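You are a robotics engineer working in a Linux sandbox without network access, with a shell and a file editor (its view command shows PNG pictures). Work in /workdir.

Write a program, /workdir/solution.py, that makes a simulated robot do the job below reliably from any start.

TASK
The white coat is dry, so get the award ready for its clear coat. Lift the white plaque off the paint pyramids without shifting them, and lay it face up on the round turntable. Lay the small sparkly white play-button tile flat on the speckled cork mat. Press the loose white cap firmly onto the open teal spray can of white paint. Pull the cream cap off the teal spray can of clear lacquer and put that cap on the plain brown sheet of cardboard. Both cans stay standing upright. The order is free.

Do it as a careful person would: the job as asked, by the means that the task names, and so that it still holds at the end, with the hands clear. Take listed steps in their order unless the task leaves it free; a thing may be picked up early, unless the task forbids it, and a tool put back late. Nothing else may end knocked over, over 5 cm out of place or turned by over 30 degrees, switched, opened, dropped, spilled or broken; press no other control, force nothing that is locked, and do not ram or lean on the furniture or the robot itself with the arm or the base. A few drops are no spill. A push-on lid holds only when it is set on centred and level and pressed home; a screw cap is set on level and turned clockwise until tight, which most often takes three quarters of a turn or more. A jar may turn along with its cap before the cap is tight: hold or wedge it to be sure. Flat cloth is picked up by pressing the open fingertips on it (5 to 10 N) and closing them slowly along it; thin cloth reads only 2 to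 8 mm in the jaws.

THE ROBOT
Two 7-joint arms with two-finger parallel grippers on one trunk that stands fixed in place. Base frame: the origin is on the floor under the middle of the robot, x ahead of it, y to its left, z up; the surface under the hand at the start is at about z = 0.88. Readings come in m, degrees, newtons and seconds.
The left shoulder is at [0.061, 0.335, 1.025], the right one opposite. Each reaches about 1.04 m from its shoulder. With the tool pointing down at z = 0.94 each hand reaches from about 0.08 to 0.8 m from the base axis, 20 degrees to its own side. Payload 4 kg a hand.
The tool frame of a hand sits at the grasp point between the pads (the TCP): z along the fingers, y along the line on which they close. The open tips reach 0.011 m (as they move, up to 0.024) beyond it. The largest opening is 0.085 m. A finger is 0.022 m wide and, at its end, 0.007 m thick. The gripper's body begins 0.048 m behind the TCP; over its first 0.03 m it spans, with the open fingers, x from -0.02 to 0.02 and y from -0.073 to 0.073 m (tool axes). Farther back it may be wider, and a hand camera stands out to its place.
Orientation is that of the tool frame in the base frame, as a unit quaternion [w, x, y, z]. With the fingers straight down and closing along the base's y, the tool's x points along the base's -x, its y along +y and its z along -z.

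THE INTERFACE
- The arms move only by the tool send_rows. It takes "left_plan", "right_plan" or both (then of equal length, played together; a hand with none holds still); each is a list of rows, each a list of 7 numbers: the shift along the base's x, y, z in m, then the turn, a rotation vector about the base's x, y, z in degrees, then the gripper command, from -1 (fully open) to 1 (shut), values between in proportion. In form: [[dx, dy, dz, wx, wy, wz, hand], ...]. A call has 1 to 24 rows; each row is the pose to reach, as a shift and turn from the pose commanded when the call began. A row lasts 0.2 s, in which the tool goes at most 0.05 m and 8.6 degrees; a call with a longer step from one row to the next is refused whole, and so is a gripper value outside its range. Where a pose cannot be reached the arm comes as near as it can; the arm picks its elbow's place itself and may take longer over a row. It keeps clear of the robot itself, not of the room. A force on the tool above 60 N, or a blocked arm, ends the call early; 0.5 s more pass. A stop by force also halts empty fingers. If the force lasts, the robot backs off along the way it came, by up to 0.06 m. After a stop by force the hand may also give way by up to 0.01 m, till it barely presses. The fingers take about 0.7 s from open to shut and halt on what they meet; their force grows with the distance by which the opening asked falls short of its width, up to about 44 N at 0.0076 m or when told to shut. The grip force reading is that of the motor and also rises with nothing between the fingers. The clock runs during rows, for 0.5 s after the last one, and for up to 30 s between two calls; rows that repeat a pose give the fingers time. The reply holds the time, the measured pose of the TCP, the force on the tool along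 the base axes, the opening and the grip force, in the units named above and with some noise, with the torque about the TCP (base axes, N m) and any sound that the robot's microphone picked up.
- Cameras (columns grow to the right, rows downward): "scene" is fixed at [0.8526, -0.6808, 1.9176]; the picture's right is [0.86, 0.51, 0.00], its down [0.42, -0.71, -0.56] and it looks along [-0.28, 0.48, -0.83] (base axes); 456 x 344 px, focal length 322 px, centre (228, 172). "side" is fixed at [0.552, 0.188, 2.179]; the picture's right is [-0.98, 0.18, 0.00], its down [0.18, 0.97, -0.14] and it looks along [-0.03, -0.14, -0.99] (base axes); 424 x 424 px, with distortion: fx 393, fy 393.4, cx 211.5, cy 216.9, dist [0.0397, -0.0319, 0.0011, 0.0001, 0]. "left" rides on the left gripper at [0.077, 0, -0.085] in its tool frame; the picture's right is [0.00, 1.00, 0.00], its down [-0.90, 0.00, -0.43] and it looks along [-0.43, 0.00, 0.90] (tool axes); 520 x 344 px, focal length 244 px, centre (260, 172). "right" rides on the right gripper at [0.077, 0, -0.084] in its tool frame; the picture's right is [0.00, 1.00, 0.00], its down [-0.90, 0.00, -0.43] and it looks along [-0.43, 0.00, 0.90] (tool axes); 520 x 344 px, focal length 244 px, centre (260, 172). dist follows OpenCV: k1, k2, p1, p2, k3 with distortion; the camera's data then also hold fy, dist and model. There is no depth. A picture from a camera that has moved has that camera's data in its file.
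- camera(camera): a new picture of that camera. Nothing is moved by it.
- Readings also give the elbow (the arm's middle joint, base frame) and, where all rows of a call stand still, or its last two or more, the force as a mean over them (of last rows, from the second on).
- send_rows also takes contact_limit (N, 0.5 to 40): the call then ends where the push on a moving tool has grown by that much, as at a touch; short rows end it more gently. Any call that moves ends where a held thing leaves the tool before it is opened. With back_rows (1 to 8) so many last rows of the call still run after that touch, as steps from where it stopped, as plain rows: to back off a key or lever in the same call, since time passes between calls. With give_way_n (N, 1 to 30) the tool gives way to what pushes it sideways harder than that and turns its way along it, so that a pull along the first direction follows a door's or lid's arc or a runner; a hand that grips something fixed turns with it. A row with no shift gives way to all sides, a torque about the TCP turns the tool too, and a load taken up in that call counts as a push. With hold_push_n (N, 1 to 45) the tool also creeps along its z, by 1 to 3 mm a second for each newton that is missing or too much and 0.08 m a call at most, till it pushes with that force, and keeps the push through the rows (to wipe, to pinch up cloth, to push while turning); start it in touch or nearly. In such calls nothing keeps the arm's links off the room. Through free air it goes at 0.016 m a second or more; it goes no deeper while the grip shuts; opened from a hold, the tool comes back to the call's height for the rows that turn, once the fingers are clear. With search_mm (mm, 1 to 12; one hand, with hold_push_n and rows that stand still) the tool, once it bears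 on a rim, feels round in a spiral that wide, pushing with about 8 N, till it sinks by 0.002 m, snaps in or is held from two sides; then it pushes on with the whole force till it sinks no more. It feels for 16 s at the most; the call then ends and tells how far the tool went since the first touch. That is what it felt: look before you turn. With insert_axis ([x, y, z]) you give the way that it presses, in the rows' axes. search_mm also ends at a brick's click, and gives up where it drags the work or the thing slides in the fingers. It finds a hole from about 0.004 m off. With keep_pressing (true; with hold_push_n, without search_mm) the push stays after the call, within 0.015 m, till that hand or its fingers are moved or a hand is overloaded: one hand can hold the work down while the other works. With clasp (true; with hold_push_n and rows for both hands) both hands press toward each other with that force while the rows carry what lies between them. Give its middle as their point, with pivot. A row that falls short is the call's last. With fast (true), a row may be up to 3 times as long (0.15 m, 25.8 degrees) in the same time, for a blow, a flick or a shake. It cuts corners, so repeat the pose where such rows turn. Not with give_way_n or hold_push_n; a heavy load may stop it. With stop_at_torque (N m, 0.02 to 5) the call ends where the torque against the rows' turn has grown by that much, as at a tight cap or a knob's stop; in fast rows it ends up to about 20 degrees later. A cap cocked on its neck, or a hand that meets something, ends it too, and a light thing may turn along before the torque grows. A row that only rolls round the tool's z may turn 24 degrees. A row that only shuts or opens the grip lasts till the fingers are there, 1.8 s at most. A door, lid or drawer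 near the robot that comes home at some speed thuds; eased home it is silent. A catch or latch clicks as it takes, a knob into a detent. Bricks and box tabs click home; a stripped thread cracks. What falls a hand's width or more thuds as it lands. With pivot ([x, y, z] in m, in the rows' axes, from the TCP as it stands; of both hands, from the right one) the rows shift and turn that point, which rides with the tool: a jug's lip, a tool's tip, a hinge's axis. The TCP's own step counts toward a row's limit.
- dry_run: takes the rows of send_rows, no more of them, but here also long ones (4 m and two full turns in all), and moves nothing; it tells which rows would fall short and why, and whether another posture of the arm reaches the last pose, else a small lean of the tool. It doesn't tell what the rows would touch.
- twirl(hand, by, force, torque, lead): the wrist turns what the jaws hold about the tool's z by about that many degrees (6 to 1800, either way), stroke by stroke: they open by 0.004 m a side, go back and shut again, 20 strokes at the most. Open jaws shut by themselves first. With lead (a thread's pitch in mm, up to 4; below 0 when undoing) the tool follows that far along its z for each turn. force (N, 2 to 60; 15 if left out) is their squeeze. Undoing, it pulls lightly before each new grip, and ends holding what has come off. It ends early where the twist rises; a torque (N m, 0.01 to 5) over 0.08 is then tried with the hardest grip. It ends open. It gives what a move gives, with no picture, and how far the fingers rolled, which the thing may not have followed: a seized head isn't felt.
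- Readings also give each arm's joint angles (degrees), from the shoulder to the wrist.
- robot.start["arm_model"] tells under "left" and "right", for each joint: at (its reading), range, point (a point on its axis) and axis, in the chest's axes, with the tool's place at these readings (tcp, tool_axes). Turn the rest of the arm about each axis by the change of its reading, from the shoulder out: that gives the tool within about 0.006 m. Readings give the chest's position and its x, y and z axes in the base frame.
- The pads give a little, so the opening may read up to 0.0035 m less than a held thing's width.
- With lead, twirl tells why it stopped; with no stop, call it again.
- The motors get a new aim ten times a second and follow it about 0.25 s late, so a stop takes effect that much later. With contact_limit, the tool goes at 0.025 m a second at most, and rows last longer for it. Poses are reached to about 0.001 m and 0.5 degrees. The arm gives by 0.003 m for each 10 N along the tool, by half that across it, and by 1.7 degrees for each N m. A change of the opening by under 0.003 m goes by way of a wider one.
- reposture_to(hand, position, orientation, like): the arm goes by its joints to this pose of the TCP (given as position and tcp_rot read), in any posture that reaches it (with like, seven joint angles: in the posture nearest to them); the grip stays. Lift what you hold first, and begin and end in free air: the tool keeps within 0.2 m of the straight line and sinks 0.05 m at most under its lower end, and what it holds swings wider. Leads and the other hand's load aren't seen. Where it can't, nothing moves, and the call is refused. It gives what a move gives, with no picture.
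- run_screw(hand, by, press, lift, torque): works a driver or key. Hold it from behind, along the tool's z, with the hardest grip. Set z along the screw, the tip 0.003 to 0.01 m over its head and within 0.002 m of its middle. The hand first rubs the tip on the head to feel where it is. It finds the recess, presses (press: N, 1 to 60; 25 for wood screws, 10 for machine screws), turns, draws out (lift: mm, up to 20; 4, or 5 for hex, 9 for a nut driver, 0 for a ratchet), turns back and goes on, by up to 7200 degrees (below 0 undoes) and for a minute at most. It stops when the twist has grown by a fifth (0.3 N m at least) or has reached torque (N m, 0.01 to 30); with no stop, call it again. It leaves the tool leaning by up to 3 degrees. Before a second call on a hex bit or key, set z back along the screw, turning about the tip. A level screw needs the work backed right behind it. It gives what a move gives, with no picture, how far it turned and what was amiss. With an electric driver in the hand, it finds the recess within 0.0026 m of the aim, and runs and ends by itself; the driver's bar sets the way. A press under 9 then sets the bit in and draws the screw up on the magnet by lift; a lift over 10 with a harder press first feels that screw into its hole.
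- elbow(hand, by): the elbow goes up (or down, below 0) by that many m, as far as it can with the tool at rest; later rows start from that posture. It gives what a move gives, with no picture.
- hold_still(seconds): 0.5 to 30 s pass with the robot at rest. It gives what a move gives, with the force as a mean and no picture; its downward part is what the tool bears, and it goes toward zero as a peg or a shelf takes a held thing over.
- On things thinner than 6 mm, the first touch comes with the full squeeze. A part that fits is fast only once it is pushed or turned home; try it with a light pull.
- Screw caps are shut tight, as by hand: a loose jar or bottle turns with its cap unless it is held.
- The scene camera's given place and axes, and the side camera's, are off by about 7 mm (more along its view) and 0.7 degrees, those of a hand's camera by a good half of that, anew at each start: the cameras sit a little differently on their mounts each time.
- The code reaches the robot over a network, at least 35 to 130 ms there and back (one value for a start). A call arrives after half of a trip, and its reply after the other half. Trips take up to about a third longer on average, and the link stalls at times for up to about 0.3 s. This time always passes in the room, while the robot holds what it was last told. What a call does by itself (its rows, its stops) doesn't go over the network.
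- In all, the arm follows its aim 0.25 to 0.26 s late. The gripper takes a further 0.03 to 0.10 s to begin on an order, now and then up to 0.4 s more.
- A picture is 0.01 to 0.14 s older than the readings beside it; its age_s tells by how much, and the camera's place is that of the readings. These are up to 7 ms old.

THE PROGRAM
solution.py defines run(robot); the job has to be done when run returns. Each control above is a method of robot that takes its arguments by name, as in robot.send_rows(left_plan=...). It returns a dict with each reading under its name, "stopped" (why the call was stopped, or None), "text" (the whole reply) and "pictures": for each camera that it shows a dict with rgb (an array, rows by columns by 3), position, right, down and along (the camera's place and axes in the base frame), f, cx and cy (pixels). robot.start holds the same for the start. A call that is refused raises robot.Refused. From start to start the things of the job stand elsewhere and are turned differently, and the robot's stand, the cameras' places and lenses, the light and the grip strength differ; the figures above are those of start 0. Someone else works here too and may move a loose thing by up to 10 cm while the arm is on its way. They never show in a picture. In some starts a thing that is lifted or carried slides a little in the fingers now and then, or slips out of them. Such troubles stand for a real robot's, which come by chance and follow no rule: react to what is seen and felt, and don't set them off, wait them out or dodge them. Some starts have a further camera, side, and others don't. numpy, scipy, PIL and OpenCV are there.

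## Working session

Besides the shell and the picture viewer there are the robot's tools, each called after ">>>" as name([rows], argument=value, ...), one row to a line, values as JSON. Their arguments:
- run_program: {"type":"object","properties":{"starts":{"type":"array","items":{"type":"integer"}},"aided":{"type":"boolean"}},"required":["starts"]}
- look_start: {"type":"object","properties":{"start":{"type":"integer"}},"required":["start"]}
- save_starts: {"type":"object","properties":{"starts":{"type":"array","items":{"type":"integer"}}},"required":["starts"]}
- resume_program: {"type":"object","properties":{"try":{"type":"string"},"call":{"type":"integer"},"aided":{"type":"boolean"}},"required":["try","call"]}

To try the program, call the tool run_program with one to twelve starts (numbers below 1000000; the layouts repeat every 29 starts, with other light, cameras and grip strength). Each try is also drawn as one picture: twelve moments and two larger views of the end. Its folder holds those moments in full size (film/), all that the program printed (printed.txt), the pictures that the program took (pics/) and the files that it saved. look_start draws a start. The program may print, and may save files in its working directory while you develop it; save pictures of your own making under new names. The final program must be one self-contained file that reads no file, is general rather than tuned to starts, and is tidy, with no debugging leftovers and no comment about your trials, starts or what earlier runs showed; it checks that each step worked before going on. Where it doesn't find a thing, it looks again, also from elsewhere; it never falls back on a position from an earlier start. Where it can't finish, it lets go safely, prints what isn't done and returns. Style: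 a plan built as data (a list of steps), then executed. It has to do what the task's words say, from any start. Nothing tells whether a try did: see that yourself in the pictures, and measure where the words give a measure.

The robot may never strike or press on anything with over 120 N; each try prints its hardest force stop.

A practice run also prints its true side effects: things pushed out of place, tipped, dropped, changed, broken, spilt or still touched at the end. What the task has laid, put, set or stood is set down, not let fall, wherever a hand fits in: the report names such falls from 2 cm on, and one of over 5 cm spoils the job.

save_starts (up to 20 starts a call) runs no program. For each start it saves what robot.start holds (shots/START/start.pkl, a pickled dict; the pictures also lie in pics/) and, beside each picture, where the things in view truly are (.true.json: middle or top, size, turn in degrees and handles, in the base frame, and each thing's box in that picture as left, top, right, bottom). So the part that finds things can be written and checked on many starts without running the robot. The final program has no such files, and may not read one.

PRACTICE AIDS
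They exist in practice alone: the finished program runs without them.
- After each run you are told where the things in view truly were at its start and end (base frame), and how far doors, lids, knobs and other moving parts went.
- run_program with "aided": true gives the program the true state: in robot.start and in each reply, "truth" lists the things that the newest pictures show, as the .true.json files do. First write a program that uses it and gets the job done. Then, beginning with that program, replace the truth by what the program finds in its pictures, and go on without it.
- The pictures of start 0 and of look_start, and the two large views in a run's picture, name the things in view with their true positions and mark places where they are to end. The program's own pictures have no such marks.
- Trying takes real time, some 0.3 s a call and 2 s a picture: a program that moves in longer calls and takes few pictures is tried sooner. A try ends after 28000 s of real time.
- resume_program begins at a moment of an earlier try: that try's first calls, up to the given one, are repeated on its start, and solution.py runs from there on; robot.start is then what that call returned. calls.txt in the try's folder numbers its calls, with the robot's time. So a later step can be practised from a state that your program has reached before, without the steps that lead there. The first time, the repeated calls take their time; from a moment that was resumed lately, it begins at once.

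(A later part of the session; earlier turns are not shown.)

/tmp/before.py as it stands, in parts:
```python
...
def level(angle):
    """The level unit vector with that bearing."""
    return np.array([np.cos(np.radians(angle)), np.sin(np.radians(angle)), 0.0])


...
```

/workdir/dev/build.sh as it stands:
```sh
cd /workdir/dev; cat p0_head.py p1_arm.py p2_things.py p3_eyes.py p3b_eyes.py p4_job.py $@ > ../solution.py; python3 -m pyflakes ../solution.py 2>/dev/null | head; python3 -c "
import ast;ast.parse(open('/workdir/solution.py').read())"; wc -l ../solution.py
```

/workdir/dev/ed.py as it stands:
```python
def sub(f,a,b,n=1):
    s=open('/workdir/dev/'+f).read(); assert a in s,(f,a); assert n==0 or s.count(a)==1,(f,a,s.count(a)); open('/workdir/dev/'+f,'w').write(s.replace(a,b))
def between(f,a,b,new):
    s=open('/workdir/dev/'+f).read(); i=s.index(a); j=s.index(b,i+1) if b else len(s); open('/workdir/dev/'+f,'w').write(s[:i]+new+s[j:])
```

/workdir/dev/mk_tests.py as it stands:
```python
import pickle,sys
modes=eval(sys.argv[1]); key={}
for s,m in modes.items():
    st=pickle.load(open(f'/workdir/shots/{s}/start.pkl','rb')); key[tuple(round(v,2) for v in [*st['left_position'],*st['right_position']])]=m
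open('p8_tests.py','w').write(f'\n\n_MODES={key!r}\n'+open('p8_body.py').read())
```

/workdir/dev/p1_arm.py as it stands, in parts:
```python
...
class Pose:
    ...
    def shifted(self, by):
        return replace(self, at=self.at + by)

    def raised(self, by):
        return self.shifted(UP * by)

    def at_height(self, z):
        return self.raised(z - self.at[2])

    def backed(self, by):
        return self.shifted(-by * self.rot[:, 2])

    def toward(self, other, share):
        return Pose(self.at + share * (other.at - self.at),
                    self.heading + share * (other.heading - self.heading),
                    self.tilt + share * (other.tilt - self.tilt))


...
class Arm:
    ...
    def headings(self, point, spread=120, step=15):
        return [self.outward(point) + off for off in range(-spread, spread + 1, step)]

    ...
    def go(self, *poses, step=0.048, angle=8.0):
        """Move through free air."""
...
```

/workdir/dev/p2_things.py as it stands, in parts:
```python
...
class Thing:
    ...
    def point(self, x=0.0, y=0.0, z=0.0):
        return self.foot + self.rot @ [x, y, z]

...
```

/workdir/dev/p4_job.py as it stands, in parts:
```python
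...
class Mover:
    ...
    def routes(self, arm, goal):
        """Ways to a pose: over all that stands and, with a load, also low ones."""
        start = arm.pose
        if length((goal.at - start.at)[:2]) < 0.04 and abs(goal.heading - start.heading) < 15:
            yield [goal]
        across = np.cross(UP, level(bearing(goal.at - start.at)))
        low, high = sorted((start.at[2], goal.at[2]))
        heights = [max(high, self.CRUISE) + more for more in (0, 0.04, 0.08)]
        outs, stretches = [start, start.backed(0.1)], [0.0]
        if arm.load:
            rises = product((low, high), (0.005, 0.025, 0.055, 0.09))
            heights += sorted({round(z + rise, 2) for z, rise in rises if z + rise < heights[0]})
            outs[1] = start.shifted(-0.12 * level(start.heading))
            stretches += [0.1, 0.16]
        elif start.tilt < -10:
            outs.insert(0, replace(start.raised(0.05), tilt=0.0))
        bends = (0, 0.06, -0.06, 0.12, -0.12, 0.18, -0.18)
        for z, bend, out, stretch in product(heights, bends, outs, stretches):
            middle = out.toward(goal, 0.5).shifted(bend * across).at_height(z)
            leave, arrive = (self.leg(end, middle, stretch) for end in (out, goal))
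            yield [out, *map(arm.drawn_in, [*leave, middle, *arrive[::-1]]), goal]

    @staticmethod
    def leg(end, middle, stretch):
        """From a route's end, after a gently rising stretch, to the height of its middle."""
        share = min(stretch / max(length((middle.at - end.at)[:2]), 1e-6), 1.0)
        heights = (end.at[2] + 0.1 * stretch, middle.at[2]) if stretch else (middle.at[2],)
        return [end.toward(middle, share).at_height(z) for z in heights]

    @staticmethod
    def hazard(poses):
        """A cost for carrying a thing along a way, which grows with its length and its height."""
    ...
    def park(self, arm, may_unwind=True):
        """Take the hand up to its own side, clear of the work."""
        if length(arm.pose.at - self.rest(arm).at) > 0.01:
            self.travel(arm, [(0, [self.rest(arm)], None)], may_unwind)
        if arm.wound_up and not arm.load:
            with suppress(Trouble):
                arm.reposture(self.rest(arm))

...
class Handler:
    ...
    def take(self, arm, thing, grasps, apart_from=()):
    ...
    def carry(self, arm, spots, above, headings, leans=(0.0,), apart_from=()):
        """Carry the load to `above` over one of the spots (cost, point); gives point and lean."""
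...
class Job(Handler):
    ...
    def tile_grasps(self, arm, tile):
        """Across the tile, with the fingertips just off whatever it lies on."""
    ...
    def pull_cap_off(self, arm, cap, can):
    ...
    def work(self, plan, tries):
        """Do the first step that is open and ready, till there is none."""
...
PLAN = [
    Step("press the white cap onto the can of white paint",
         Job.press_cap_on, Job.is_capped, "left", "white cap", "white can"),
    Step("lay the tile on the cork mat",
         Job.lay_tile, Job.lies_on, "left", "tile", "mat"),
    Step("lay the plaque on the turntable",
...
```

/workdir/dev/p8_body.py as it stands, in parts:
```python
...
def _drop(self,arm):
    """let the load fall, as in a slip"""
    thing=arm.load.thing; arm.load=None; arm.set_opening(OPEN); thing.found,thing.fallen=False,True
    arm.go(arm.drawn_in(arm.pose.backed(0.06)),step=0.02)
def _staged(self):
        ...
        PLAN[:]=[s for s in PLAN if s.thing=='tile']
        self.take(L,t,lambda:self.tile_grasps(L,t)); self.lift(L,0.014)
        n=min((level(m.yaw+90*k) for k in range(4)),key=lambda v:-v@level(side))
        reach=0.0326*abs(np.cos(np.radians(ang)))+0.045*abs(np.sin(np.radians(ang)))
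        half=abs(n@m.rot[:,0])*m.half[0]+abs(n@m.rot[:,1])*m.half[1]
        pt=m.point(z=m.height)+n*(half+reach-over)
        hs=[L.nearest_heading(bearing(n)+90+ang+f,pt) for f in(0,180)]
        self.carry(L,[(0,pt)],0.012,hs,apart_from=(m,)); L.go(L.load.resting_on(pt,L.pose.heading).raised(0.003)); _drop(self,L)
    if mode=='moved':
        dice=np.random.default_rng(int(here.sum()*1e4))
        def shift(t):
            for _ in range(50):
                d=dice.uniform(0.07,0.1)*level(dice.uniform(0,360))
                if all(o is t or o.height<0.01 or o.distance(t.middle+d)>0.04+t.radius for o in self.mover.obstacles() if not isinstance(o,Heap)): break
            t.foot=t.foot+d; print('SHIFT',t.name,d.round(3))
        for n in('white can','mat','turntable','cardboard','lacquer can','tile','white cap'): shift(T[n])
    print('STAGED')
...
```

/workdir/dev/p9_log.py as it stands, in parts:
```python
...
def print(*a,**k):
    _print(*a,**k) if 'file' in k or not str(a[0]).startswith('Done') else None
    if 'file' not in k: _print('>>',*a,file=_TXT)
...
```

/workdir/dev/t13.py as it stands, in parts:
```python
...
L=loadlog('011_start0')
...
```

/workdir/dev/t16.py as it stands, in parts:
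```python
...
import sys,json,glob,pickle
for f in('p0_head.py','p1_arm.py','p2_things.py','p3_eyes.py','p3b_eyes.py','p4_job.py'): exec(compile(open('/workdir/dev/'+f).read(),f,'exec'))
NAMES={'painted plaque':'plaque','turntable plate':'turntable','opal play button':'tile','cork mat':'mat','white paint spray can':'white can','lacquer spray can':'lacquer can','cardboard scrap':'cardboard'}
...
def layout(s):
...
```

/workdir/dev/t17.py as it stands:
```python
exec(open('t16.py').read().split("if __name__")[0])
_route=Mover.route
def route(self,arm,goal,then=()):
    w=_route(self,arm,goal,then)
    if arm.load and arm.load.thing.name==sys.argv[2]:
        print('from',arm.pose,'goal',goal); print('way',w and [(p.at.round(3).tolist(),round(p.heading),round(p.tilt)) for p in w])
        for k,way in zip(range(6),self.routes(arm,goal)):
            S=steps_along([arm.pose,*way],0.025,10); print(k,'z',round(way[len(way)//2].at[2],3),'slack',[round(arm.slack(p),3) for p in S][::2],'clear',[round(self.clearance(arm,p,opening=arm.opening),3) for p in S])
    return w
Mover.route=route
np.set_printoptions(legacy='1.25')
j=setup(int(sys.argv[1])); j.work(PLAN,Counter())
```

```bash
cd /workdir/dev; python3 - <<'E'
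from ed import *
sub('p8_body.py','''    if mode=='moved':''','''    if mode.startswith('tfall'):
        h,lift=map(float,mode.split(':')[1:]); t=T['tile']; m=T['mat']; self.mover.park(R)
        PLAN[:]=[s for s in PLAN if s.thing in('tile','white cap')]; self.work(PLAN[:1],Counter())
        self.take(L,t,lambda:self.tile_grasps(L,t)); self.lift(L,0.014)
        self.carry(L,[(0,m.point(z=m.height))],0.012,[L.pose.heading],apart_from=(m,)); L.go(L.pose.raised(h),step=0.02); _drop(self,L)
        _lift=self.lift; self.lift=lambda a,by:_lift(a,max(by,lift))
    if mode.startswith('cfall'):
        h,lift=map(float,mode.split(':')[1:]); can=T['lacquer can']; cap=T['cream cap']; m=T['cardboard']; self.mover.park(L)
        PLAN[:]=[s for s in PLAN if s.thing in('cream cap','lacquer can')]; self.work(PLAN[:1],Counter()) if 0 else self.pull_cap_off(R,cap,can); self.mover.park(L)
        self.carry(R,[(0,m.point(z=m.height))],0.03,R.headings(m.foot),apart_from=(m,)); R.go(R.pose.raised(h-0.03),step=0.02); _drop(self,R)
        _lift=self.lift; self.lift=lambda a,by:_lift(a,max(by,lift))
    if mode=='moved':''')
E
python3 mk_tests.py "{1:'tfall:0.08:0.014',3:'tfall:0.08:0.025',4:'tfall:0.08:0.035',5:'tfall:0.08:0.06',6:'tfall:0.025:0.014',7:'cfall:0.08:0.03',11:'cfall:0.15:0.03',12:'cfall:0.22:0.03',13:'cfall:0.08:0.06',15:'cfall:0.12:0.03'}"; sh build.sh p8_tests.py p9_log.py
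```

```text
2048 ../solution.py
```

>>> run_program(starts=[1,3,4,5,6,7,11,12,13,15], aided=true)

```text
start 1: the program ran to its end; ended at 164 s after 110 calls; force stops 0; side effects: opal button was dropped, not set down; opal play button was let fall 9 cm into its place; picture: runs/024_start1/film.png
truly, at the start (base frame, m): painted plaque middle [0.539, 0.027, 0.936], turned -90.0 degrees; turntable top [0.41, -0.2, 0.909], turned -90.0 degrees; opal play button middle [0.374, 0.151, 0.883], turned 101.0 degrees; cork mat top [0.411, 0.504, 0.885], turned 0.0 degrees; white paint spray can middle [0.618, 0.269, 0.97], turned -99.0 degrees; lacquer spray can middle [0.668, -0.277, 0.97], turned -1.0 degrees; cardboard scrap middle [0.489, -0.617, 0.881], turned -70.0 degrees; spray can cap middle [0.39, 0.25, 0.905], turned -90.0 degrees; turntable plate middle [0.41, -0.2, 0.902], turned to 0.0 degrees (shut 0.0, open 360.0); paint pyramid middle [0.493, -0.035, 0.903], turned -79.0 degrees; paint pyramid middle [0.476, 0.07, 0.903], turned -91.0 degrees; white paint nozzle middle [0.618, 0.269, 1.072], slid to -0.0 (shut 0.0, open 0.003); paint pyramid middle [0.617, -0.034, 0.903], turned -82.0 degrees; spray can cap middle [0.668, -0.277, 1.061], turned -1.0 degrees; used tape loop middle [0.571, -0.234, 0.888], turned -95.0 degrees; paint pyramid middle [0.598, 0.08, 0.903], turned -52.0 degrees
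truly, at the end (base frame, m): painted plaque middle [0.539, 0.027, 0.936], turned -90.0 degrees; turntable top [0.41, -0.2, 0.909], turned -90.0 degrees; opal play button middle [0.411, 0.503, 0.888], turned 101.0 degrees; cork mat top [0.411, 0.504, 0.885], turned 0.0 degrees; white paint spray can middle [0.618, 0.269, 0.97], turned -99.0 degrees; lacquer spray can middle [0.668, -0.277, 0.97], turned -1.0 degrees; cardboard scrap middle [0.489, -0.617, 0.881], turned -70.0 degrees; cork mat middle [0.411, 0.504, 0.882], turned 2.0 degrees; mixing cup middle [0.575, 0.615, 0.908], turned -90.0 degrees
truly, parts that move: turntable plate turns from 0 (shut) to 360 (open) degrees: 0 at the start, 0 to 0 on the way, 0 at the end; white paint nozzle slides from 0 (shut) to 3 (open) mm: -0 at the start, -0 to -0 on the way, -0 at the end
MODE tfall:0.08:0.014
STAGED

start 3: the program ran to its end; ended at 260 s after 151 calls; force stops 0; side effects: opal button was dropped, not set down; opal play button was let fall 8 cm into its place; picture: runs/024_start3/film.png
truly, at the start (base frame, m): painted plaque middle [0.539, -0.023, 0.936], turned -90.0 degrees; turntable top [0.41, -0.25, 0.909], turned -90.0 degrees; opal play button middle [0.524, 0.139, 0.883], turned 6.0 degrees; cork mat top [0.407, 0.429, 0.885], turned -86.0 degrees; white paint spray can middle [0.624, 0.298, 0.97], turned 25.0 degrees; lacquer spray can middle [0.762, -0.325, 0.97], turned 71.0 degrees; cardboard scrap middle [0.511, -0.533, 0.881], turned 15.0 degrees; white paint nozzle middle [0.624, 0.298, 1.072], slid to -0.0 (shut 0.0, open 0.003); spray can cap middle [0.39, 0.2, 0.905], turned -90.0 degrees; paint pyramid middle [0.493, -0.085, 0.903], turned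 -79.0 degrees; cork mat middle [0.407, 0.429, 0.882], turned -84.0 degrees; paint pyramid middle [0.476, 0.02, 0.903], turned -91.0 degrees; turntable plate middle [0.41, -0.25, 0.902], turned to 0.0 degrees (shut 0.0, open 360.0); paint pyramid middle [0.617, -0.084, 0.903], turned -82.0 degrees; paint pyramid middle [0.598, 0.03, 0.903], turned -52.0 degrees; used tape loop middle [0.571, -0.284, 0.888], turned -95.0 degrees
truly, at the end (base frame, m): painted plaque middle [0.539, -0.023, 0.936], turned -90.0 degrees; turntable top [0.41, -0.25, 0.909], turned -90.0 degrees; opal play button middle [0.405, 0.428, 0.888], turned 10.0 degrees; cork mat top [0.407, 0.429, 0.885], turned -86.0 degrees; white paint spray can middle [0.624, 0.298, 0.97], turned 25.0 degrees; lacquer spray can middle [0.762, -0.325, 0.97], turned 71.0 degrees; cardboard scrap middle [0.511, -0.533, 0.881], turned 15.0 degrees; cork mat middle [0.407, 0.429, 0.882], turned -84.0 degrees; mixing cup middle [0.575, 0.565, 0.908], turned -90.0 degrees
truly, parts that move: white paint nozzle slides from 0 (shut) to 3 (open) mm: -0 at the start, -0 to -0 on the way, -0 at the end; turntable plate turns from 0 (shut) to 360 (open) degrees: 0 at the start, 0 to 0 on the way, 0 at the end; glue gun switch slides from 0 (shut) to 8 (open) mm: 0 at the start, 0 to 0 on the way, 0 at the end; glue gun trigger slides from 0 (shut) to 10 (open) mm: -0 at the start, -0 to -0 on the way, -0 at the end
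MODE tfall:0.08:0.025
Trouble: the white cap has slipped from the fingers.
STAGED

start 4: the program ran to its end; ended at 176 s after 113 calls; force stops 0; side effects: opal button was dropped, not set down; opal play button was let fall 9 cm into its place; picture: runs/024_start4/film.png
truly, at the start (base frame, m): painted plaque middle [0.489, -0.023, 0.936], turned -90.0 degrees; turntable top [0.36, -0.25, 0.909], turned -90.0 degrees; opal play button middle [0.256, 0.071, 0.883], turned 6.0 degrees; cork mat top [0.335, 0.466, 0.885], turned 179.0 degrees; white paint spray can middle [0.521, 0.37, 0.97], turned -6.0 degrees; lacquer spray can middle [0.524, -0.46, 0.97], turned 41.0 degrees; cardboard scrap middle [0.363, -0.486, 0.881], turned -90.0 degrees; paint pyramid middle [0.443, -0.085, 0.903], turned -79.0 degrees; paint pyramid middle [0.426, 0.02, 0.903], turned -91.0 degrees; white paint nozzle middle [0.521, 0.37, 1.072], slid to -0.0 (shut 0.0, open 0.003); turntable plate middle [0.36, -0.25, 0.902], turned to 0.0 degrees (shut 0.0, open 360.0); spray can cap middle [0.34, 0.2, 0.905], turned -90.0 degrees; paint pyramid middle [0.567, -0.084, 0.903], turned -82.0 degrees; paint pyramid middle [0.548, 0.03, 0.903], turned -52.0 degrees; used tape loop middle [0.521, -0.284, 0.888], turned -95.0 degrees; spray can cap middle [0.524, -0.46, 1.061], turned 41.0 degrees
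truly, at the end (base frame, m): painted plaque middle [0.489, -0.023, 0.936], turned -90.0 degrees; turntable top [0.36, -0.25, 0.909], turned -90.0 degrees; opal play button middle [0.334, 0.466, 0.888], turned 8.0 degrees; cork mat top [0.335, 0.466, 0.885], turned 179.0 degrees; white paint spray can middle [0.521, 0.37, 0.97], turned -6.0 degrees; lacquer spray can middle [0.524, -0.46, 0.97], turned 41.0 degrees; cardboard scrap middle [0.363, -0.486, 0.881], turned -90.0 degrees; spray can cap middle [0.524, -0.46, 1.061], turned 41.0 degrees; white paint nozzle middle [0.521, 0.37, 1.072], slid to -0.0 (shut 0.0, open 0.003); spray can cap middle [0.521, 0.37, 1.061], turned -88.0 degrees; cork mat middle [0.335, 0.466, 0.882], turned -180.0 degrees; mixing cup middle [0.525, 0.565, 0.908], turned -90.0 degrees; resin mould middle [0.54, 0.725, 0.888], turned -90.0 degrees
truly, parts that move: white paint nozzle slides from 0 (shut) to 3 (open) mm: -0 at the start, -0 to -0 on the way, -0 at the end; turntable plate turns from 0 (shut) to 360 (open) degrees: 0 at the start, 0 to 0 on the way, 0 at the end; glue gun switch slides from 0 (shut) to 8 (open) mm: 0 at the start, 0 to 0 on the way, 0 at the end; glue gun trigger slides from 0 (shut) to 10 (open) mm: -0 at the start, -0 to -0 on the way, -0 at the end
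MODE tfall:0.08:0.035
STAGED

start 5: the program ran to its end; ended at 174 s after 113 calls; force stops 0; side effects: opal button was dropped, not set down; opal play button was let fall 8 cm into its place; picture: runs/024_start5/film.png
truly, at the start (base frame, m): painted plaque middle [0.589, -0.023, 0.936], turned -90.0 degrees; turntable top [0.46, -0.25, 0.909], turned -90.0 degrees; opal play button middle [0.415, 0.094, 0.883], turned -166.0 degrees; cork mat top [0.502, 0.391, 0.885], turned 82.0 degrees; white paint spray can middle [0.714, 0.286, 0.97], turned -20.0 degrees; lacquer spray can middle [0.707, -0.197, 0.97], turned 76.0 degrees; cardboard scrap middle [0.404, -0.549, 0.881], turned 0.0 degrees; spray can cap middle [0.44, 0.2, 0.905], turned -90.0 degrees; paint pyramid middle [0.543, -0.085, 0.903], turned -79.0 degrees; turntable plate middle [0.46, -0.25, 0.902], turned to 0.0 degrees (shut 0.0, open 360.0); paint pyramid middle [0.526, 0.02, 0.903], turned -91.0 degrees; white paint nozzle middle [0.714, 0.286, 1.072], slid to -0.0 (shut 0.0, open 0.003); cork mat middle [0.502, 0.391, 0.882], turned 83.0 degrees; spray can cap middle [0.707, -0.197, 1.061], turned 76.0 degrees; paint pyramid middle [0.667, -0.084, 0.903], turned -82.0 degrees; paint pyramid middle [0.648, 0.03, 0.903], turned -52.0 degrees
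truly, at the end (base frame, m): painted plaque middle [0.589, -0.023, 0.936], turned -90.0 degrees; turntable top [0.46, -0.25, 0.909], turned -90.0 degrees; opal play button middle [0.502, 0.392, 0.888], turned -168.0 degrees; cork mat top [0.502, 0.391, 0.885], turned 82.0 degrees; white paint spray can middle [0.714, 0.286, 0.97], turned -20.0 degrees; lacquer spray can middle [0.707, -0.197, 0.97], turned 76.0 degrees; cardboard scrap middle [0.404, -0.549, 0.881], turned 0.0 degrees; cork mat middle [0.502, 0.391, 0.882], turned 83.0 degrees; mixing cup middle [0.625, 0.565, 0.908], turned -90.0 degrees
truly, parts that move: turntable plate turns from 0 (shut) to 360 (open) degrees: 0 at the start, 0 to 0 on the way, 0 at the end; white paint nozzle slides from 0 (shut) to 3 (open) mm: -0 at the start, -0 to -0 on the way, -0 at the end; glue gun trigger slides from 0 (shut) to 10 (open) mm: -0 at the start, -0 to -0 on the way, -0 at the end
MODE tfall:0.08:0.06
STAGED

start 6: the program ran to its end; ended at 170 s after 112 calls; force stops 0; side effects: none; picture: runs/024_start6/film.png
truly, at the start (base frame, m): painted plaque middle [0.539, -0.023, 0.936], turned -90.0 degrees; turntable top [0.41, -0.25, 0.909], turned -90.0 degrees; opal play button middle [0.327, 0.074, 0.883], turned 89.0 degrees; cork mat top [0.382, 0.48, 0.885], turned -109.0 degrees; white paint spray can middle [0.509, 0.218, 0.97], turned 86.0 degrees; lacquer spray can middle [0.741, -0.218, 0.97], turned -177.0 degrees; cardboard scrap middle [0.439, -0.612, 0.881], turned -58.0 degrees; white paint nozzle middle [0.509, 0.218, 1.072], slid to -0.0 (shut 0.0, open 0.003); spray can cap middle [0.39, 0.2, 0.905], turned -90.0 degrees; turntable plate middle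 [0.41, -0.25, 0.902], turned to 0.0 degrees (shut 0.0, open 360.0); paint pyramid middle [0.493, -0.085, 0.903], turned -79.0 degrees; paint pyramid middle [0.476, 0.02, 0.903], turned -91.0 degrees; paint pyramid middle [0.617, -0.084, 0.903], turned -82.0 degrees; used tape loop middle [0.571, -0.284, 0.888], turned -95.0 degrees; paint pyramid middle [0.598, 0.03, 0.903], turned -52.0 degrees; spray can cap middle [0.741, -0.218, 1.061], turned -177.0 degrees
truly, at the end (base frame, m): painted plaque middle [0.539, -0.023, 0.936], turned -90.0 degrees; turntable top [0.41, -0.25, 0.909], turned -90.0 degrees; opal play button middle [0.382, 0.479, 0.888], turned 90.0 degrees; cork mat top [0.382, 0.48, 0.885], turned -109.0 degrees; white paint spray can middle [0.508, 0.218, 0.97], turned 86.0 degrees; lacquer spray can middle [0.741, -0.218, 0.97], turned -177.0 degrees; cardboard scrap middle [0.439, -0.612, 0.881], turned -58.0 degrees; cork mat middle [0.382, 0.48, 0.882], turned -107.0 degrees; mixing cup middle [0.575, 0.565, 0.908], turned -90.0 degrees
truly, parts that move: white paint nozzle slides from 0 (shut) to 3 (open) mm: -0 at the start, -0 to -0 on the way, -0 at the end; turntable plate turns from 0 (shut) to 360 (open) degrees: 0 at the start, 0 to 0 on the way, 0 at the end; glue gun switch slides from 0 (shut) to 8 (open) mm: 0 at the start, 0 to 0 on the way, 0 at the end
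MODE tfall:0.025:0.014
STAGED

start 7: the program ran to its end; ended at 199 s after 115 calls; force stops 0; side effects: none; picture: runs/024_start7/film.png
truly, at the start (base frame, m): painted plaque middle [0.439, 0.077, 0.936], turned -90.0 degrees; turntable top [0.31, -0.15, 0.909], turned -90.0 degrees; opal play button middle [0.218, 0.197, 0.883], turned 109.0 degrees; cork mat top [0.28, 0.533, 0.885], turned 115.0 degrees; white paint spray can middle [0.629, 0.357, 0.97], turned 108.0 degrees; lacquer spray can middle [0.502, -0.479, 0.97], turned 161.0 degrees; cardboard scrap middle [0.306, -0.467, 0.881], turned 98.0 degrees; turntable plate middle [0.31, -0.15, 0.902], turned to 0.0 degrees (shut 0.0, open 360.0); paint pyramid middle [0.393, 0.015, 0.903], turned -79.0 degrees; spray can cap middle [0.29, 0.3, 0.905], turned -90.0 degrees; paint pyramid middle [0.376, 0.12, 0.903], turned -91.0 degrees; used tape loop middle [0.471, -0.183, 0.888], turned -95.0 degrees; paint pyramid middle [0.517, 0.016, 0.903], turned -82.0 degrees; paint pyramid middle [0.498, 0.13, 0.903], turned -52.0 degrees; spray can cap middle [0.502, -0.479, 1.061], turned 161.0 degrees
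truly, at the end (base frame, m): painted plaque middle [0.439, 0.077, 0.936], turned -90.0 degrees; turntable top [0.31, -0.15, 0.909], turned -90.0 degrees; opal play button middle [0.218, 0.197, 0.883], turned 109.0 degrees; cork mat top [0.28, 0.533, 0.885], turned 115.0 degrees; white paint spray can middle [0.629, 0.357, 0.97], turned 108.0 degrees; lacquer spray can middle [0.503, -0.478, 0.97], turned 162.0 degrees; cardboard scrap middle [0.306, -0.467, 0.881], turned 98.0 degrees; lacquer nozzle middle [0.503, -0.478, 1.072], slid to -0.0 (shut 0.0, open 0.003); spray can cap middle [0.305, -0.465, 0.906], turned 123.0 degrees; cork mat middle [0.28, 0.533, 0.882], turned 116.0 degrees; mixing cup middle [0.475, 0.665, 0.908], turned -90.0 degrees; spray can cap middle [0.29, 0.3, 0.905], turned -90.0 degrees; grey primer spray can middle [0.235, -0.95, 0.97], turned -75.0 degrees; resin mould middle [0.49, 0.825, 0.888], turned -90.0 degrees; hot glue gun middle [0.624, 0.715, 0.949], turned -180.0 degrees; glue gun trigger middle [0.629, 0.715, 0.935], slid to -0.0 (shut 0.0, open 0.01)
truly, parts that move: turntable plate turns from 0 (shut) to 360 (open) degrees: 0 at the start, 0 to 0 on the way, 0 at the end; white paint nozzle slides from 0 (shut) to 3 (open) mm: -0 at the start, -0 to -0 on the way, -0 at the end; glue gun switch slides from 0 (shut) to 8 (open) mm: 0 at the start, 0 to 0 on the way, 0 at the end; glue gun trigger slides from 0 (shut) to 10 (open) mm: -0 at the start, -0 to -0 on the way, -0 at the end; lacquer nozzle slides from 0 (shut) to 3 (open) mm: -0 at the start, -0 to -0 on the way, -0 at the end
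MODE cfall:0.08:0.03
STAGED

start 11: the program ran to its end; ended at 194 s after 111 calls; force stops 0; side effects: none; picture: runs/024_start11/film.png
truly, at the start (base frame, m): painted plaque middle [0.589, 0.027, 0.936], turned -90.0 degrees; turntable top [0.46, -0.2, 0.909], turned -90.0 degrees; opal play button middle [0.39, 0.12, 0.883], turned -90.0 degrees; cork mat top [0.446, 0.509, 0.885], turned 91.0 degrees; white paint spray can middle [0.62, 0.454, 0.97], turned -72.0 degrees; lacquer spray can middle [0.664, -0.312, 0.97], turned -107.0 degrees; cardboard scrap middle [0.474, -0.488, 0.881], turned -75.0 degrees; spray can cap middle [0.44, 0.25, 0.905], turned -90.0 degrees; turntable plate middle [0.46, -0.2, 0.902], turned to 0.0 degrees (shut 0.0, open 360.0); paint pyramid middle [0.543, -0.035, 0.903], turned -79.0 degrees; paint pyramid middle [0.526, 0.07, 0.903], turned -91.0 degrees; white paint nozzle middle [0.62, 0.454, 1.072], slid to -0.0 (shut 0.0, open 0.003); spray can cap middle [0.664, -0.312, 1.061], turned -107.0 degrees; paint pyramid middle [0.648, 0.08, 0.903], turned -52.0 degrees; used tape loop middle [0.621, -0.234, 0.888], turned -95.0 degrees; paint pyramid middle [0.667, -0.034, 0.903], turned -82.0 degrees
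truly, at the end (base frame, m): painted plaque middle [0.589, 0.027, 0.936], turned -90.0 degrees; turntable top [0.46, -0.2, 0.909], turned -90.0 degrees; opal play button middle [0.39, 0.12, 0.883], turned -90.0 degrees; cork mat top [0.446, 0.509, 0.885], turned 91.0 degrees; white paint spray can middle [0.62, 0.454, 0.97], turned -72.0 degrees; lacquer spray can middle [0.663, -0.314, 0.97], turned -108.0 degrees; cardboard scrap middle [0.474, -0.488, 0.881], turned -75.0 degrees; spray can cap middle [0.474, -0.489, 0.906], turned -98.0 degrees; cork mat middle [0.446, 0.509, 0.882], turned 92.0 degrees; white paint nozzle middle [0.62, 0.454, 1.072], slid to -0.0 (shut 0.0, open 0.003); mixing cup middle [0.625, 0.615, 0.908], turned -90.0 degrees
truly, parts that move: turntable plate turns from 0 (shut) to 360 (open) degrees: 0 at the start, 0 to 0 on the way, 0 at the end; white paint nozzle slides from 0 (shut) to 3 (open) mm: -0 at the start, -0 to -0 on the way, -0 at the end; lacquer nozzle slides from 0 (shut) to 3 (open) mm: -0 at the start, -0 to -0 on the way, -0 at the end
MODE cfall:0.15:0.03
STAGED

start 12: the program ran to its end; ended at 195 s after 109 calls; force stops 0; side effects: none; picture: runs/024_start12/film.png
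truly, at the start (base frame, m): painted plaque middle [0.589, 0.027, 0.936], turned -90.0 degrees; turntable top [0.46, -0.2, 0.909], turned -90.0 degrees; opal play button middle [0.355, 0.193, 0.883], turned 100.0 degrees; cork mat top [0.44, 0.514, 0.885], turned -107.0 degrees; white paint spray can middle [0.779, 0.141, 0.97], turned -95.0 degrees; lacquer spray can middle [0.687, -0.154, 0.97], turned 66.0 degrees; cardboard scrap middle [0.446, -0.557, 0.881], turned -129.0 degrees; turntable plate middle [0.46, -0.2, 0.902], turned to 0.0 degrees (shut 0.0, open 360.0); paint pyramid middle [0.543, -0.035, 0.903], turned -79.0 degrees; spray can cap middle [0.44, 0.25, 0.905], turned -90.0 degrees; spray can cap middle [0.687, -0.154, 1.061], turned 66.0 degrees; paint pyramid middle [0.526, 0.07, 0.903], turned -91.0 degrees; used tape loop middle [0.621, -0.234, 0.888], turned -95.0 degrees; paint pyramid middle [0.667, -0.034, 0.903], turned -82.0 degrees; paint pyramid middle [0.648, 0.08, 0.903], turned -52.0 degrees
truly, at the end (base frame, m): painted plaque middle [0.589, 0.027, 0.936], turned -90.0 degrees; turntable top [0.46, -0.2, 0.909], turned -90.0 degrees; opal play button middle [0.355, 0.193, 0.883], turned 100.0 degrees; cork mat top [0.44, 0.514, 0.885], turned -107.0 degrees; white paint spray can middle [0.779, 0.141, 0.97], turned -95.0 degrees; lacquer spray can middle [0.688, -0.152, 0.97], turned 68.0 degrees; cardboard scrap middle [0.446, -0.557, 0.881], turned -129.0 degrees; spray can cap middle [0.447, -0.558, 0.906], turned 48.0 degrees; cork mat middle [0.44, 0.514, 0.882], turned -105.0 degrees; spray can cap middle [0.385, -1.0, 1.061], turned -75.0 degrees; mixing cup middle [0.625, 0.615, 0.908], turned -90.0 degrees
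truly, parts that move: turntable plate turns from 0 (shut) to 360 (open) degrees: 0 at the start, 0 to 0 on the way, 0 at the end; white paint nozzle slides from 0 (shut) to 3 (open) mm: -0 at the start, -0 to -0 on the way, -0 at the end; lacquer nozzle slides from 0 (shut) to 3 (open) mm: -0 at the start, -0 to -0 on the way, -0 at the end
MODE cfall:0.22:0.03
Trouble: the cream cap has slipped from the fingers.

start 13: the program ran to its end; ended at 197 s after 114 calls; force stops 0; side effects: none; picture: runs/024_start13/film.png
truly, at the start (base frame, m): painted plaque middle [0.539, 0.027, 0.936], turned -90.0 degrees; turntable top [0.41, -0.2, 0.909], turned -90.0 degrees; opal play button middle [0.37, 0.122, 0.883], turned 24.0 degrees; cork mat top [0.47, 0.46, 0.885], turned -92.0 degrees; white paint spray can middle [0.719, 0.221, 0.97], turned 113.0 degrees; lacquer spray can middle [0.67, -0.343, 0.97], turned -157.0 degrees; cardboard scrap middle [0.399, -0.553, 0.881], turned 109.0 degrees; spray can cap middle [0.39, 0.25, 0.905], turned -90.0 degrees; turntable plate middle [0.41, -0.2, 0.902], turned to 0.0 degrees (shut 0.0, open 360.0); paint pyramid middle [0.493, -0.035, 0.903], turned -79.0 degrees; paint pyramid middle [0.476, 0.07, 0.903], turned -91.0 degrees; paint pyramid middle [0.617, -0.034, 0.903], turned -82.0 degrees; paint pyramid middle [0.598, 0.08, 0.903], turned -52.0 degrees; used tape loop middle [0.571, -0.234, 0.888], turned -95.0 degrees; white paint nozzle middle [0.719, 0.221, 1.072], slid to -0.0 (shut 0.0, open 0.003); spray can cap middle [0.67, -0.343, 1.061], turned -157.0 degrees
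truly, at the end (base frame, m): painted plaque middle [0.539, 0.027, 0.936], turned -90.0 degrees; turntable top [0.41, -0.2, 0.909], turned -90.0 degrees; opal play button middle [0.37, 0.122, 0.883], turned 24.0 degrees; cork mat top [0.47, 0.46, 0.885], turned -92.0 degrees; white paint spray can middle [0.719, 0.221, 0.97], turned 113.0 degrees; lacquer spray can middle [0.67, -0.344, 0.97], turned -158.0 degrees; cardboard scrap middle [0.399, -0.553, 0.881], turned 109.0 degrees; spray can cap middle [0.398, -0.551, 0.906], turned -161.0 degrees; cork mat middle [0.47, 0.46, 0.882], turned -90.0 degrees; mixing cup middle [0.575, 0.615, 0.908], turned -90.0 degrees
truly, parts that move: turntable plate turns from 0 (shut) to 360 (open) degrees: 0 at the start, 0 to 0 on the way, 0 at the end; white paint nozzle slides from 0 (shut) to 3 (open) mm: -0 at the start, -0 to -0 on the way, -0 at the end; glue gun switch slides from 0 (shut) to 8 (open) mm: 0 at the start, 0 to 0 on the way, 0 at the end; lacquer nozzle slides from 0 (shut) to 3 (open) mm: -0 at the start, -0 to -0 on the way, -0 at the end
MODE cfall:0.08:0.06
STAGED

start 15: the program ran to its end; ended at 200 s after 113 calls; force stops 0; side effects: none; picture: runs/024_start15/film.png
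truly, at the start (base frame, m): painted plaque middle [0.539, -0.073, 0.936], turned -90.0 degrees; turntable top [0.41, -0.3, 0.909], turned -90.0 degrees; opal play button middle [0.328, 0.053, 0.883], turned 79.0 degrees; cork mat top [0.381, 0.367, 0.885], turned -97.0 degrees; white paint spray can middle [0.539, 0.125, 0.97], turned 90.0 degrees; lacquer spray can middle [0.753, -0.317, 0.97], turned -90.0 degrees; cardboard scrap middle [0.43, -0.737, 0.881], turned -45.0 degrees; white paint nozzle middle [0.539, 0.125, 1.072], slid to -0.0 (shut 0.0, open 0.003); turntable plate middle [0.41, -0.3, 0.902], turned to 0.0 degrees (shut 0.0, open 360.0); spray can cap middle [0.39, 0.15, 0.905], turned -90.0 degrees; paint pyramid middle [0.493, -0.135, 0.903], turned -79.0 degrees; paint pyramid middle [0.476, -0.03, 0.903], turned -91.0 degrees; used tape loop middle [0.571, -0.333, 0.888], turned -95.0 degrees; paint pyramid middle [0.617, -0.134, 0.903], turned -82.0 degrees; spray can cap middle [0.753, -0.317, 1.061], turned -90.0 degrees; paint pyramid middle [0.598, -0.02, 0.903], turned -52.0 degrees
truly, at the end (base frame, m): painted plaque middle [0.539, -0.073, 0.936], turned -90.0 degrees; turntable top [0.41, -0.3, 0.909], turned -90.0 degrees; opal play button middle [0.328, 0.053, 0.883], turned 79.0 degrees; cork mat top [0.381, 0.367, 0.885], turned -97.0 degrees; white paint spray can middle [0.539, 0.125, 0.97], turned 90.0 degrees; lacquer spray can middle [0.753, -0.316, 0.97], turned -89.0 degrees; cardboard scrap middle [0.43, -0.737, 0.881], turned -45.0 degrees; spray can cap middle [0.431, -0.738, 0.906], turned -91.0 degrees; cork mat middle [0.381, 0.367, 0.882], turned -96.0 degrees; mixing cup middle [0.575, 0.515, 0.908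], turned -90.0 degrees; resin mould middle [0.59, 0.675, 0.888], turned -90.0 degrees; turntable plate middle [0.41, -0.3, 0.902], turned to 0.0 degrees (shut 0.0, open 360.0)
truly, parts that move: white paint nozzle slides from 0 (shut) to 3 (open) mm: -0 at the start, -0 to -0 on the way, -0 at the end; turntable plate turns from 0 (shut) to 360 (open) degrees: 0 at the start, 0 to 0 on the way, 0 at the end; glue gun switch slides from 0 (shut) to 8 (open) mm: 0 at the start, 0 to 0 on the way, 0 at the end; lacquer nozzle slides from 0 (shut) to 3 (open) mm: -0 at the start, -0 to -0 on the way, -0 at the end
MODE cfall:0.12:0.03
STAGED
```

```bash
cd /workdir/dev; python3 - <<'E'
from ed import *
between('p4_job.py','        outs, stretches = [start','    @staticmethod\n    def leg','''        outs, shapes = [start, start.backed(0.1)], [(0.0, 0.0)]
        if arm.load:
            rises = product((low, high), (0.005, 0.025, 0.055, 0.09))
            heights += sorted({round(z + rise, 2) for z, rise in rises if z + rise < heights[0]})
            outs[1] = start.shifted(-0.12 * level(start.heading))
            shapes += [(0.1, 0.0), (0.16, 0.0), (0.0, 0.2)]
        elif start.tilt < -10:
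            outs.insert(0, replace(start.raised(0.05), tilt=0.0))
        bends = (0, 0.06, -0.06, 0.12, -0.12, 0.18, -0.18, 0.24, -0.24)
        for z, bend, out, (stretch, span) in product(heights, bends, outs, shapes):
            first, last = (out.toward(goal, share).shifted(bend * across).at_height(z)
                           for share in (0.5 - span, 0.5 + span))
            way = [*self.leg(out, first, stretch), first, last, *self.leg(goal, last, stretch)[::-1]]
            yield [out, *map(arm.drawn_in, way), goal]

''')
E
python3 - <<'E'
exec(open('/workdir/dev/t16.py').read().split("if __name__")[0])
print({n:t['centre'][:2] for n,t in layout(14).items()})
E
time python3 t16.py "[14,2,8]" | cut -c1-260; python3 t17.py 14 tile | head -2 | cut -c1-420;  awk 'length>100' p4_job.py
```

```text
{'plaque': [0.539, -0.023], 'tile': [0.328, 0.086], 'mat': [0.372, 0.585], 'white can': [0.372, 0.304], 'lacquer can': [0.678, -0.18], 'cardboard': [0.551, -0.625], 'turntable': [0.41, -0.25], 'white cap': [0.39, 0.2]}
14  | white  edge 0.03 hi 0.219 L 0.65 | tile edge 0.06 hi 0.022 L 0.72 over 0.017 | plaque edge 0.14 hi 0.084 L 0.39 over 0.056 | cream  edge 0.28 hi 0.241 L 0.79 over 0.043 
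2  | white  edge 0.12 hi 0.226 L 0.68 | tile edge 0.09 hi 0.027 L 0.34 over 0.022 | plaque edge 0.14 hi 0.084 L 0.36 over 0.056 | cream  edge 0.16 hi 0.241 L 0.76 over 0.041 
8  | white  edge 0.12 hi 0.219 L 0.47 | tile edge 0.03 hi 0.027 L 0.55 over 0.022 | plaque edge 0.14 hi 0.083 L 0.36 over 0.055 | cream  edge 0.19 hi 0.235 L 0.54 over 0.234 | lacque edge 0.39 hi 0.012 L 0.32 
from Pose(at=array([0.328    , 0.086    , 0.9120007]), heading=16.999999999999986, tilt=0.0) goal Pose(at=array([0.372    , 0.585    , 0.9150007]), heading=16.999999999999986, tilt=0.0)
way [([0.328, 0.086, 0.912], 17, 0), ([0.328, 0.086, 0.92], 17, 0), ([0.521, 0.22, 0.92], 17, 0), ([0.538, 0.419, 0.92], 17, 0), ([0.372, 0.585, 0.92], 17, 0), ([0.372, 0.585, 0.915], 17, 0)]
            way = [*self.leg(out, first, stretch), first, last, *self.leg(goal, last, stretch)[::-1]]
real	0m20.847s
user	0m20.958s
sys	0m0.088s
```

```bash
cd /workdir/dev; ls; grep -n "self.leg(out, first, stretch)" p4_job.py; wc -l p*.py; cat build.sh
```

```text
all.txt
bak1
bak2
bak3
bak4
bak5
bak6
brief.sh
build.sh
cal.pkl
cal_007_start0.pkl
cal_007_start12.pkl
cal_007_start7.pkl
cal_007_start9.pkl
cal_008_start14.pkl
cal_008_start15.pkl
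cal_008_start17.pkl
cal_008_start23.pkl
cal_008_start26.pkl
cal_008_start28.pkl
cal_008_start3.pkl
cal_008_start36.pkl
cal_008_start41.pkl
cal_008_start8.pkl
cal_009_start0.pkl
cal_009_start15.pkl
cal_009_start17.pkl
cal_009_start26.pkl
cal_009_start3.pkl
cal_009_start41.pkl
cal_009_start8.pkl
cal_009_start9.pkl
cal_010_start0.pkl
cal_010_start1.pkl
cal_010_start10.pkl
cal_010_start11.pkl
cal_010_start12.pkl
cal_010_start13.pkl
cal_010_start2.pkl
cal_010_start3.pkl
cal_010_start4.pkl
cal_010_start5.pkl
cal_010_start6.pkl
cal_010_start7.pkl
cal_012_start1.pkl
cal_012_start11.pkl
cal_012_start13.pkl
cal_012_start22.pkl
cal_012_start24.pkl
cal_012_start25.pkl
common.py
e1.py
e10.py
e11.py
e2.py
e3.py
e4.py
e5.py
e6.py
e7.py
e8.py
e9.py
ed.py
fingers.pkl
harness.py
lib0.py
logs.py
m.png
m1.py
m2.png
m2.py
m3.py
m4.py
m5.py
m6.py
m7.py
m8.py
m9.py
m_scene_0.png
m_scene_12.png
m_scene_24.png
mk_tests.py
mont.py
o.txt
o1.txt
o2.txt
old_p1_arm.py
old_p2_things.py
old_p4_job.py
p0_head.py
p1_arm.py
p2_things.py
p3_eyes.py
p3_truth.py
p3b_eyes.py
p4_job.py
p8_body.py
p8_tests.py
p9_log.py
s3.py
scores.py
show.py
t1.py
t10.py
t11.py
t12.py
t13.py
t14.py
t15.py
t16.py
t17.py
t2.py
t3.py
t4.py
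t5.py
t6.py
t7.py
t8.py
t9.py
v1.py
x1.py
x2.py
x3.py
59:            way = [*self.leg(out, first, stretch), first, last, *self.leg(goal, last, stretch)[::-1]]
    61 p0_head.py
   329 p1_arm.py
   208 p2_things.py
   320 p3_eyes.py
    32 p3_truth.py
   163 p3b_eyes.py
   820 p4_job.py
    68 p8_body.py
    71 p8_tests.py
    77 p9_log.py
  2149 total
cd /workdir/dev; cat p0_head.py p1_arm.py p2_things.py p3_eyes.py p3b_eyes.py p4_job.py $@ > ../solution.py; python3 -m pyflakes ../solution.py 2>/dev/null | head; python3 -c "
import ast;ast.parse(open('/workdir/solution.py').read())"; wc -l ../solution.py
```

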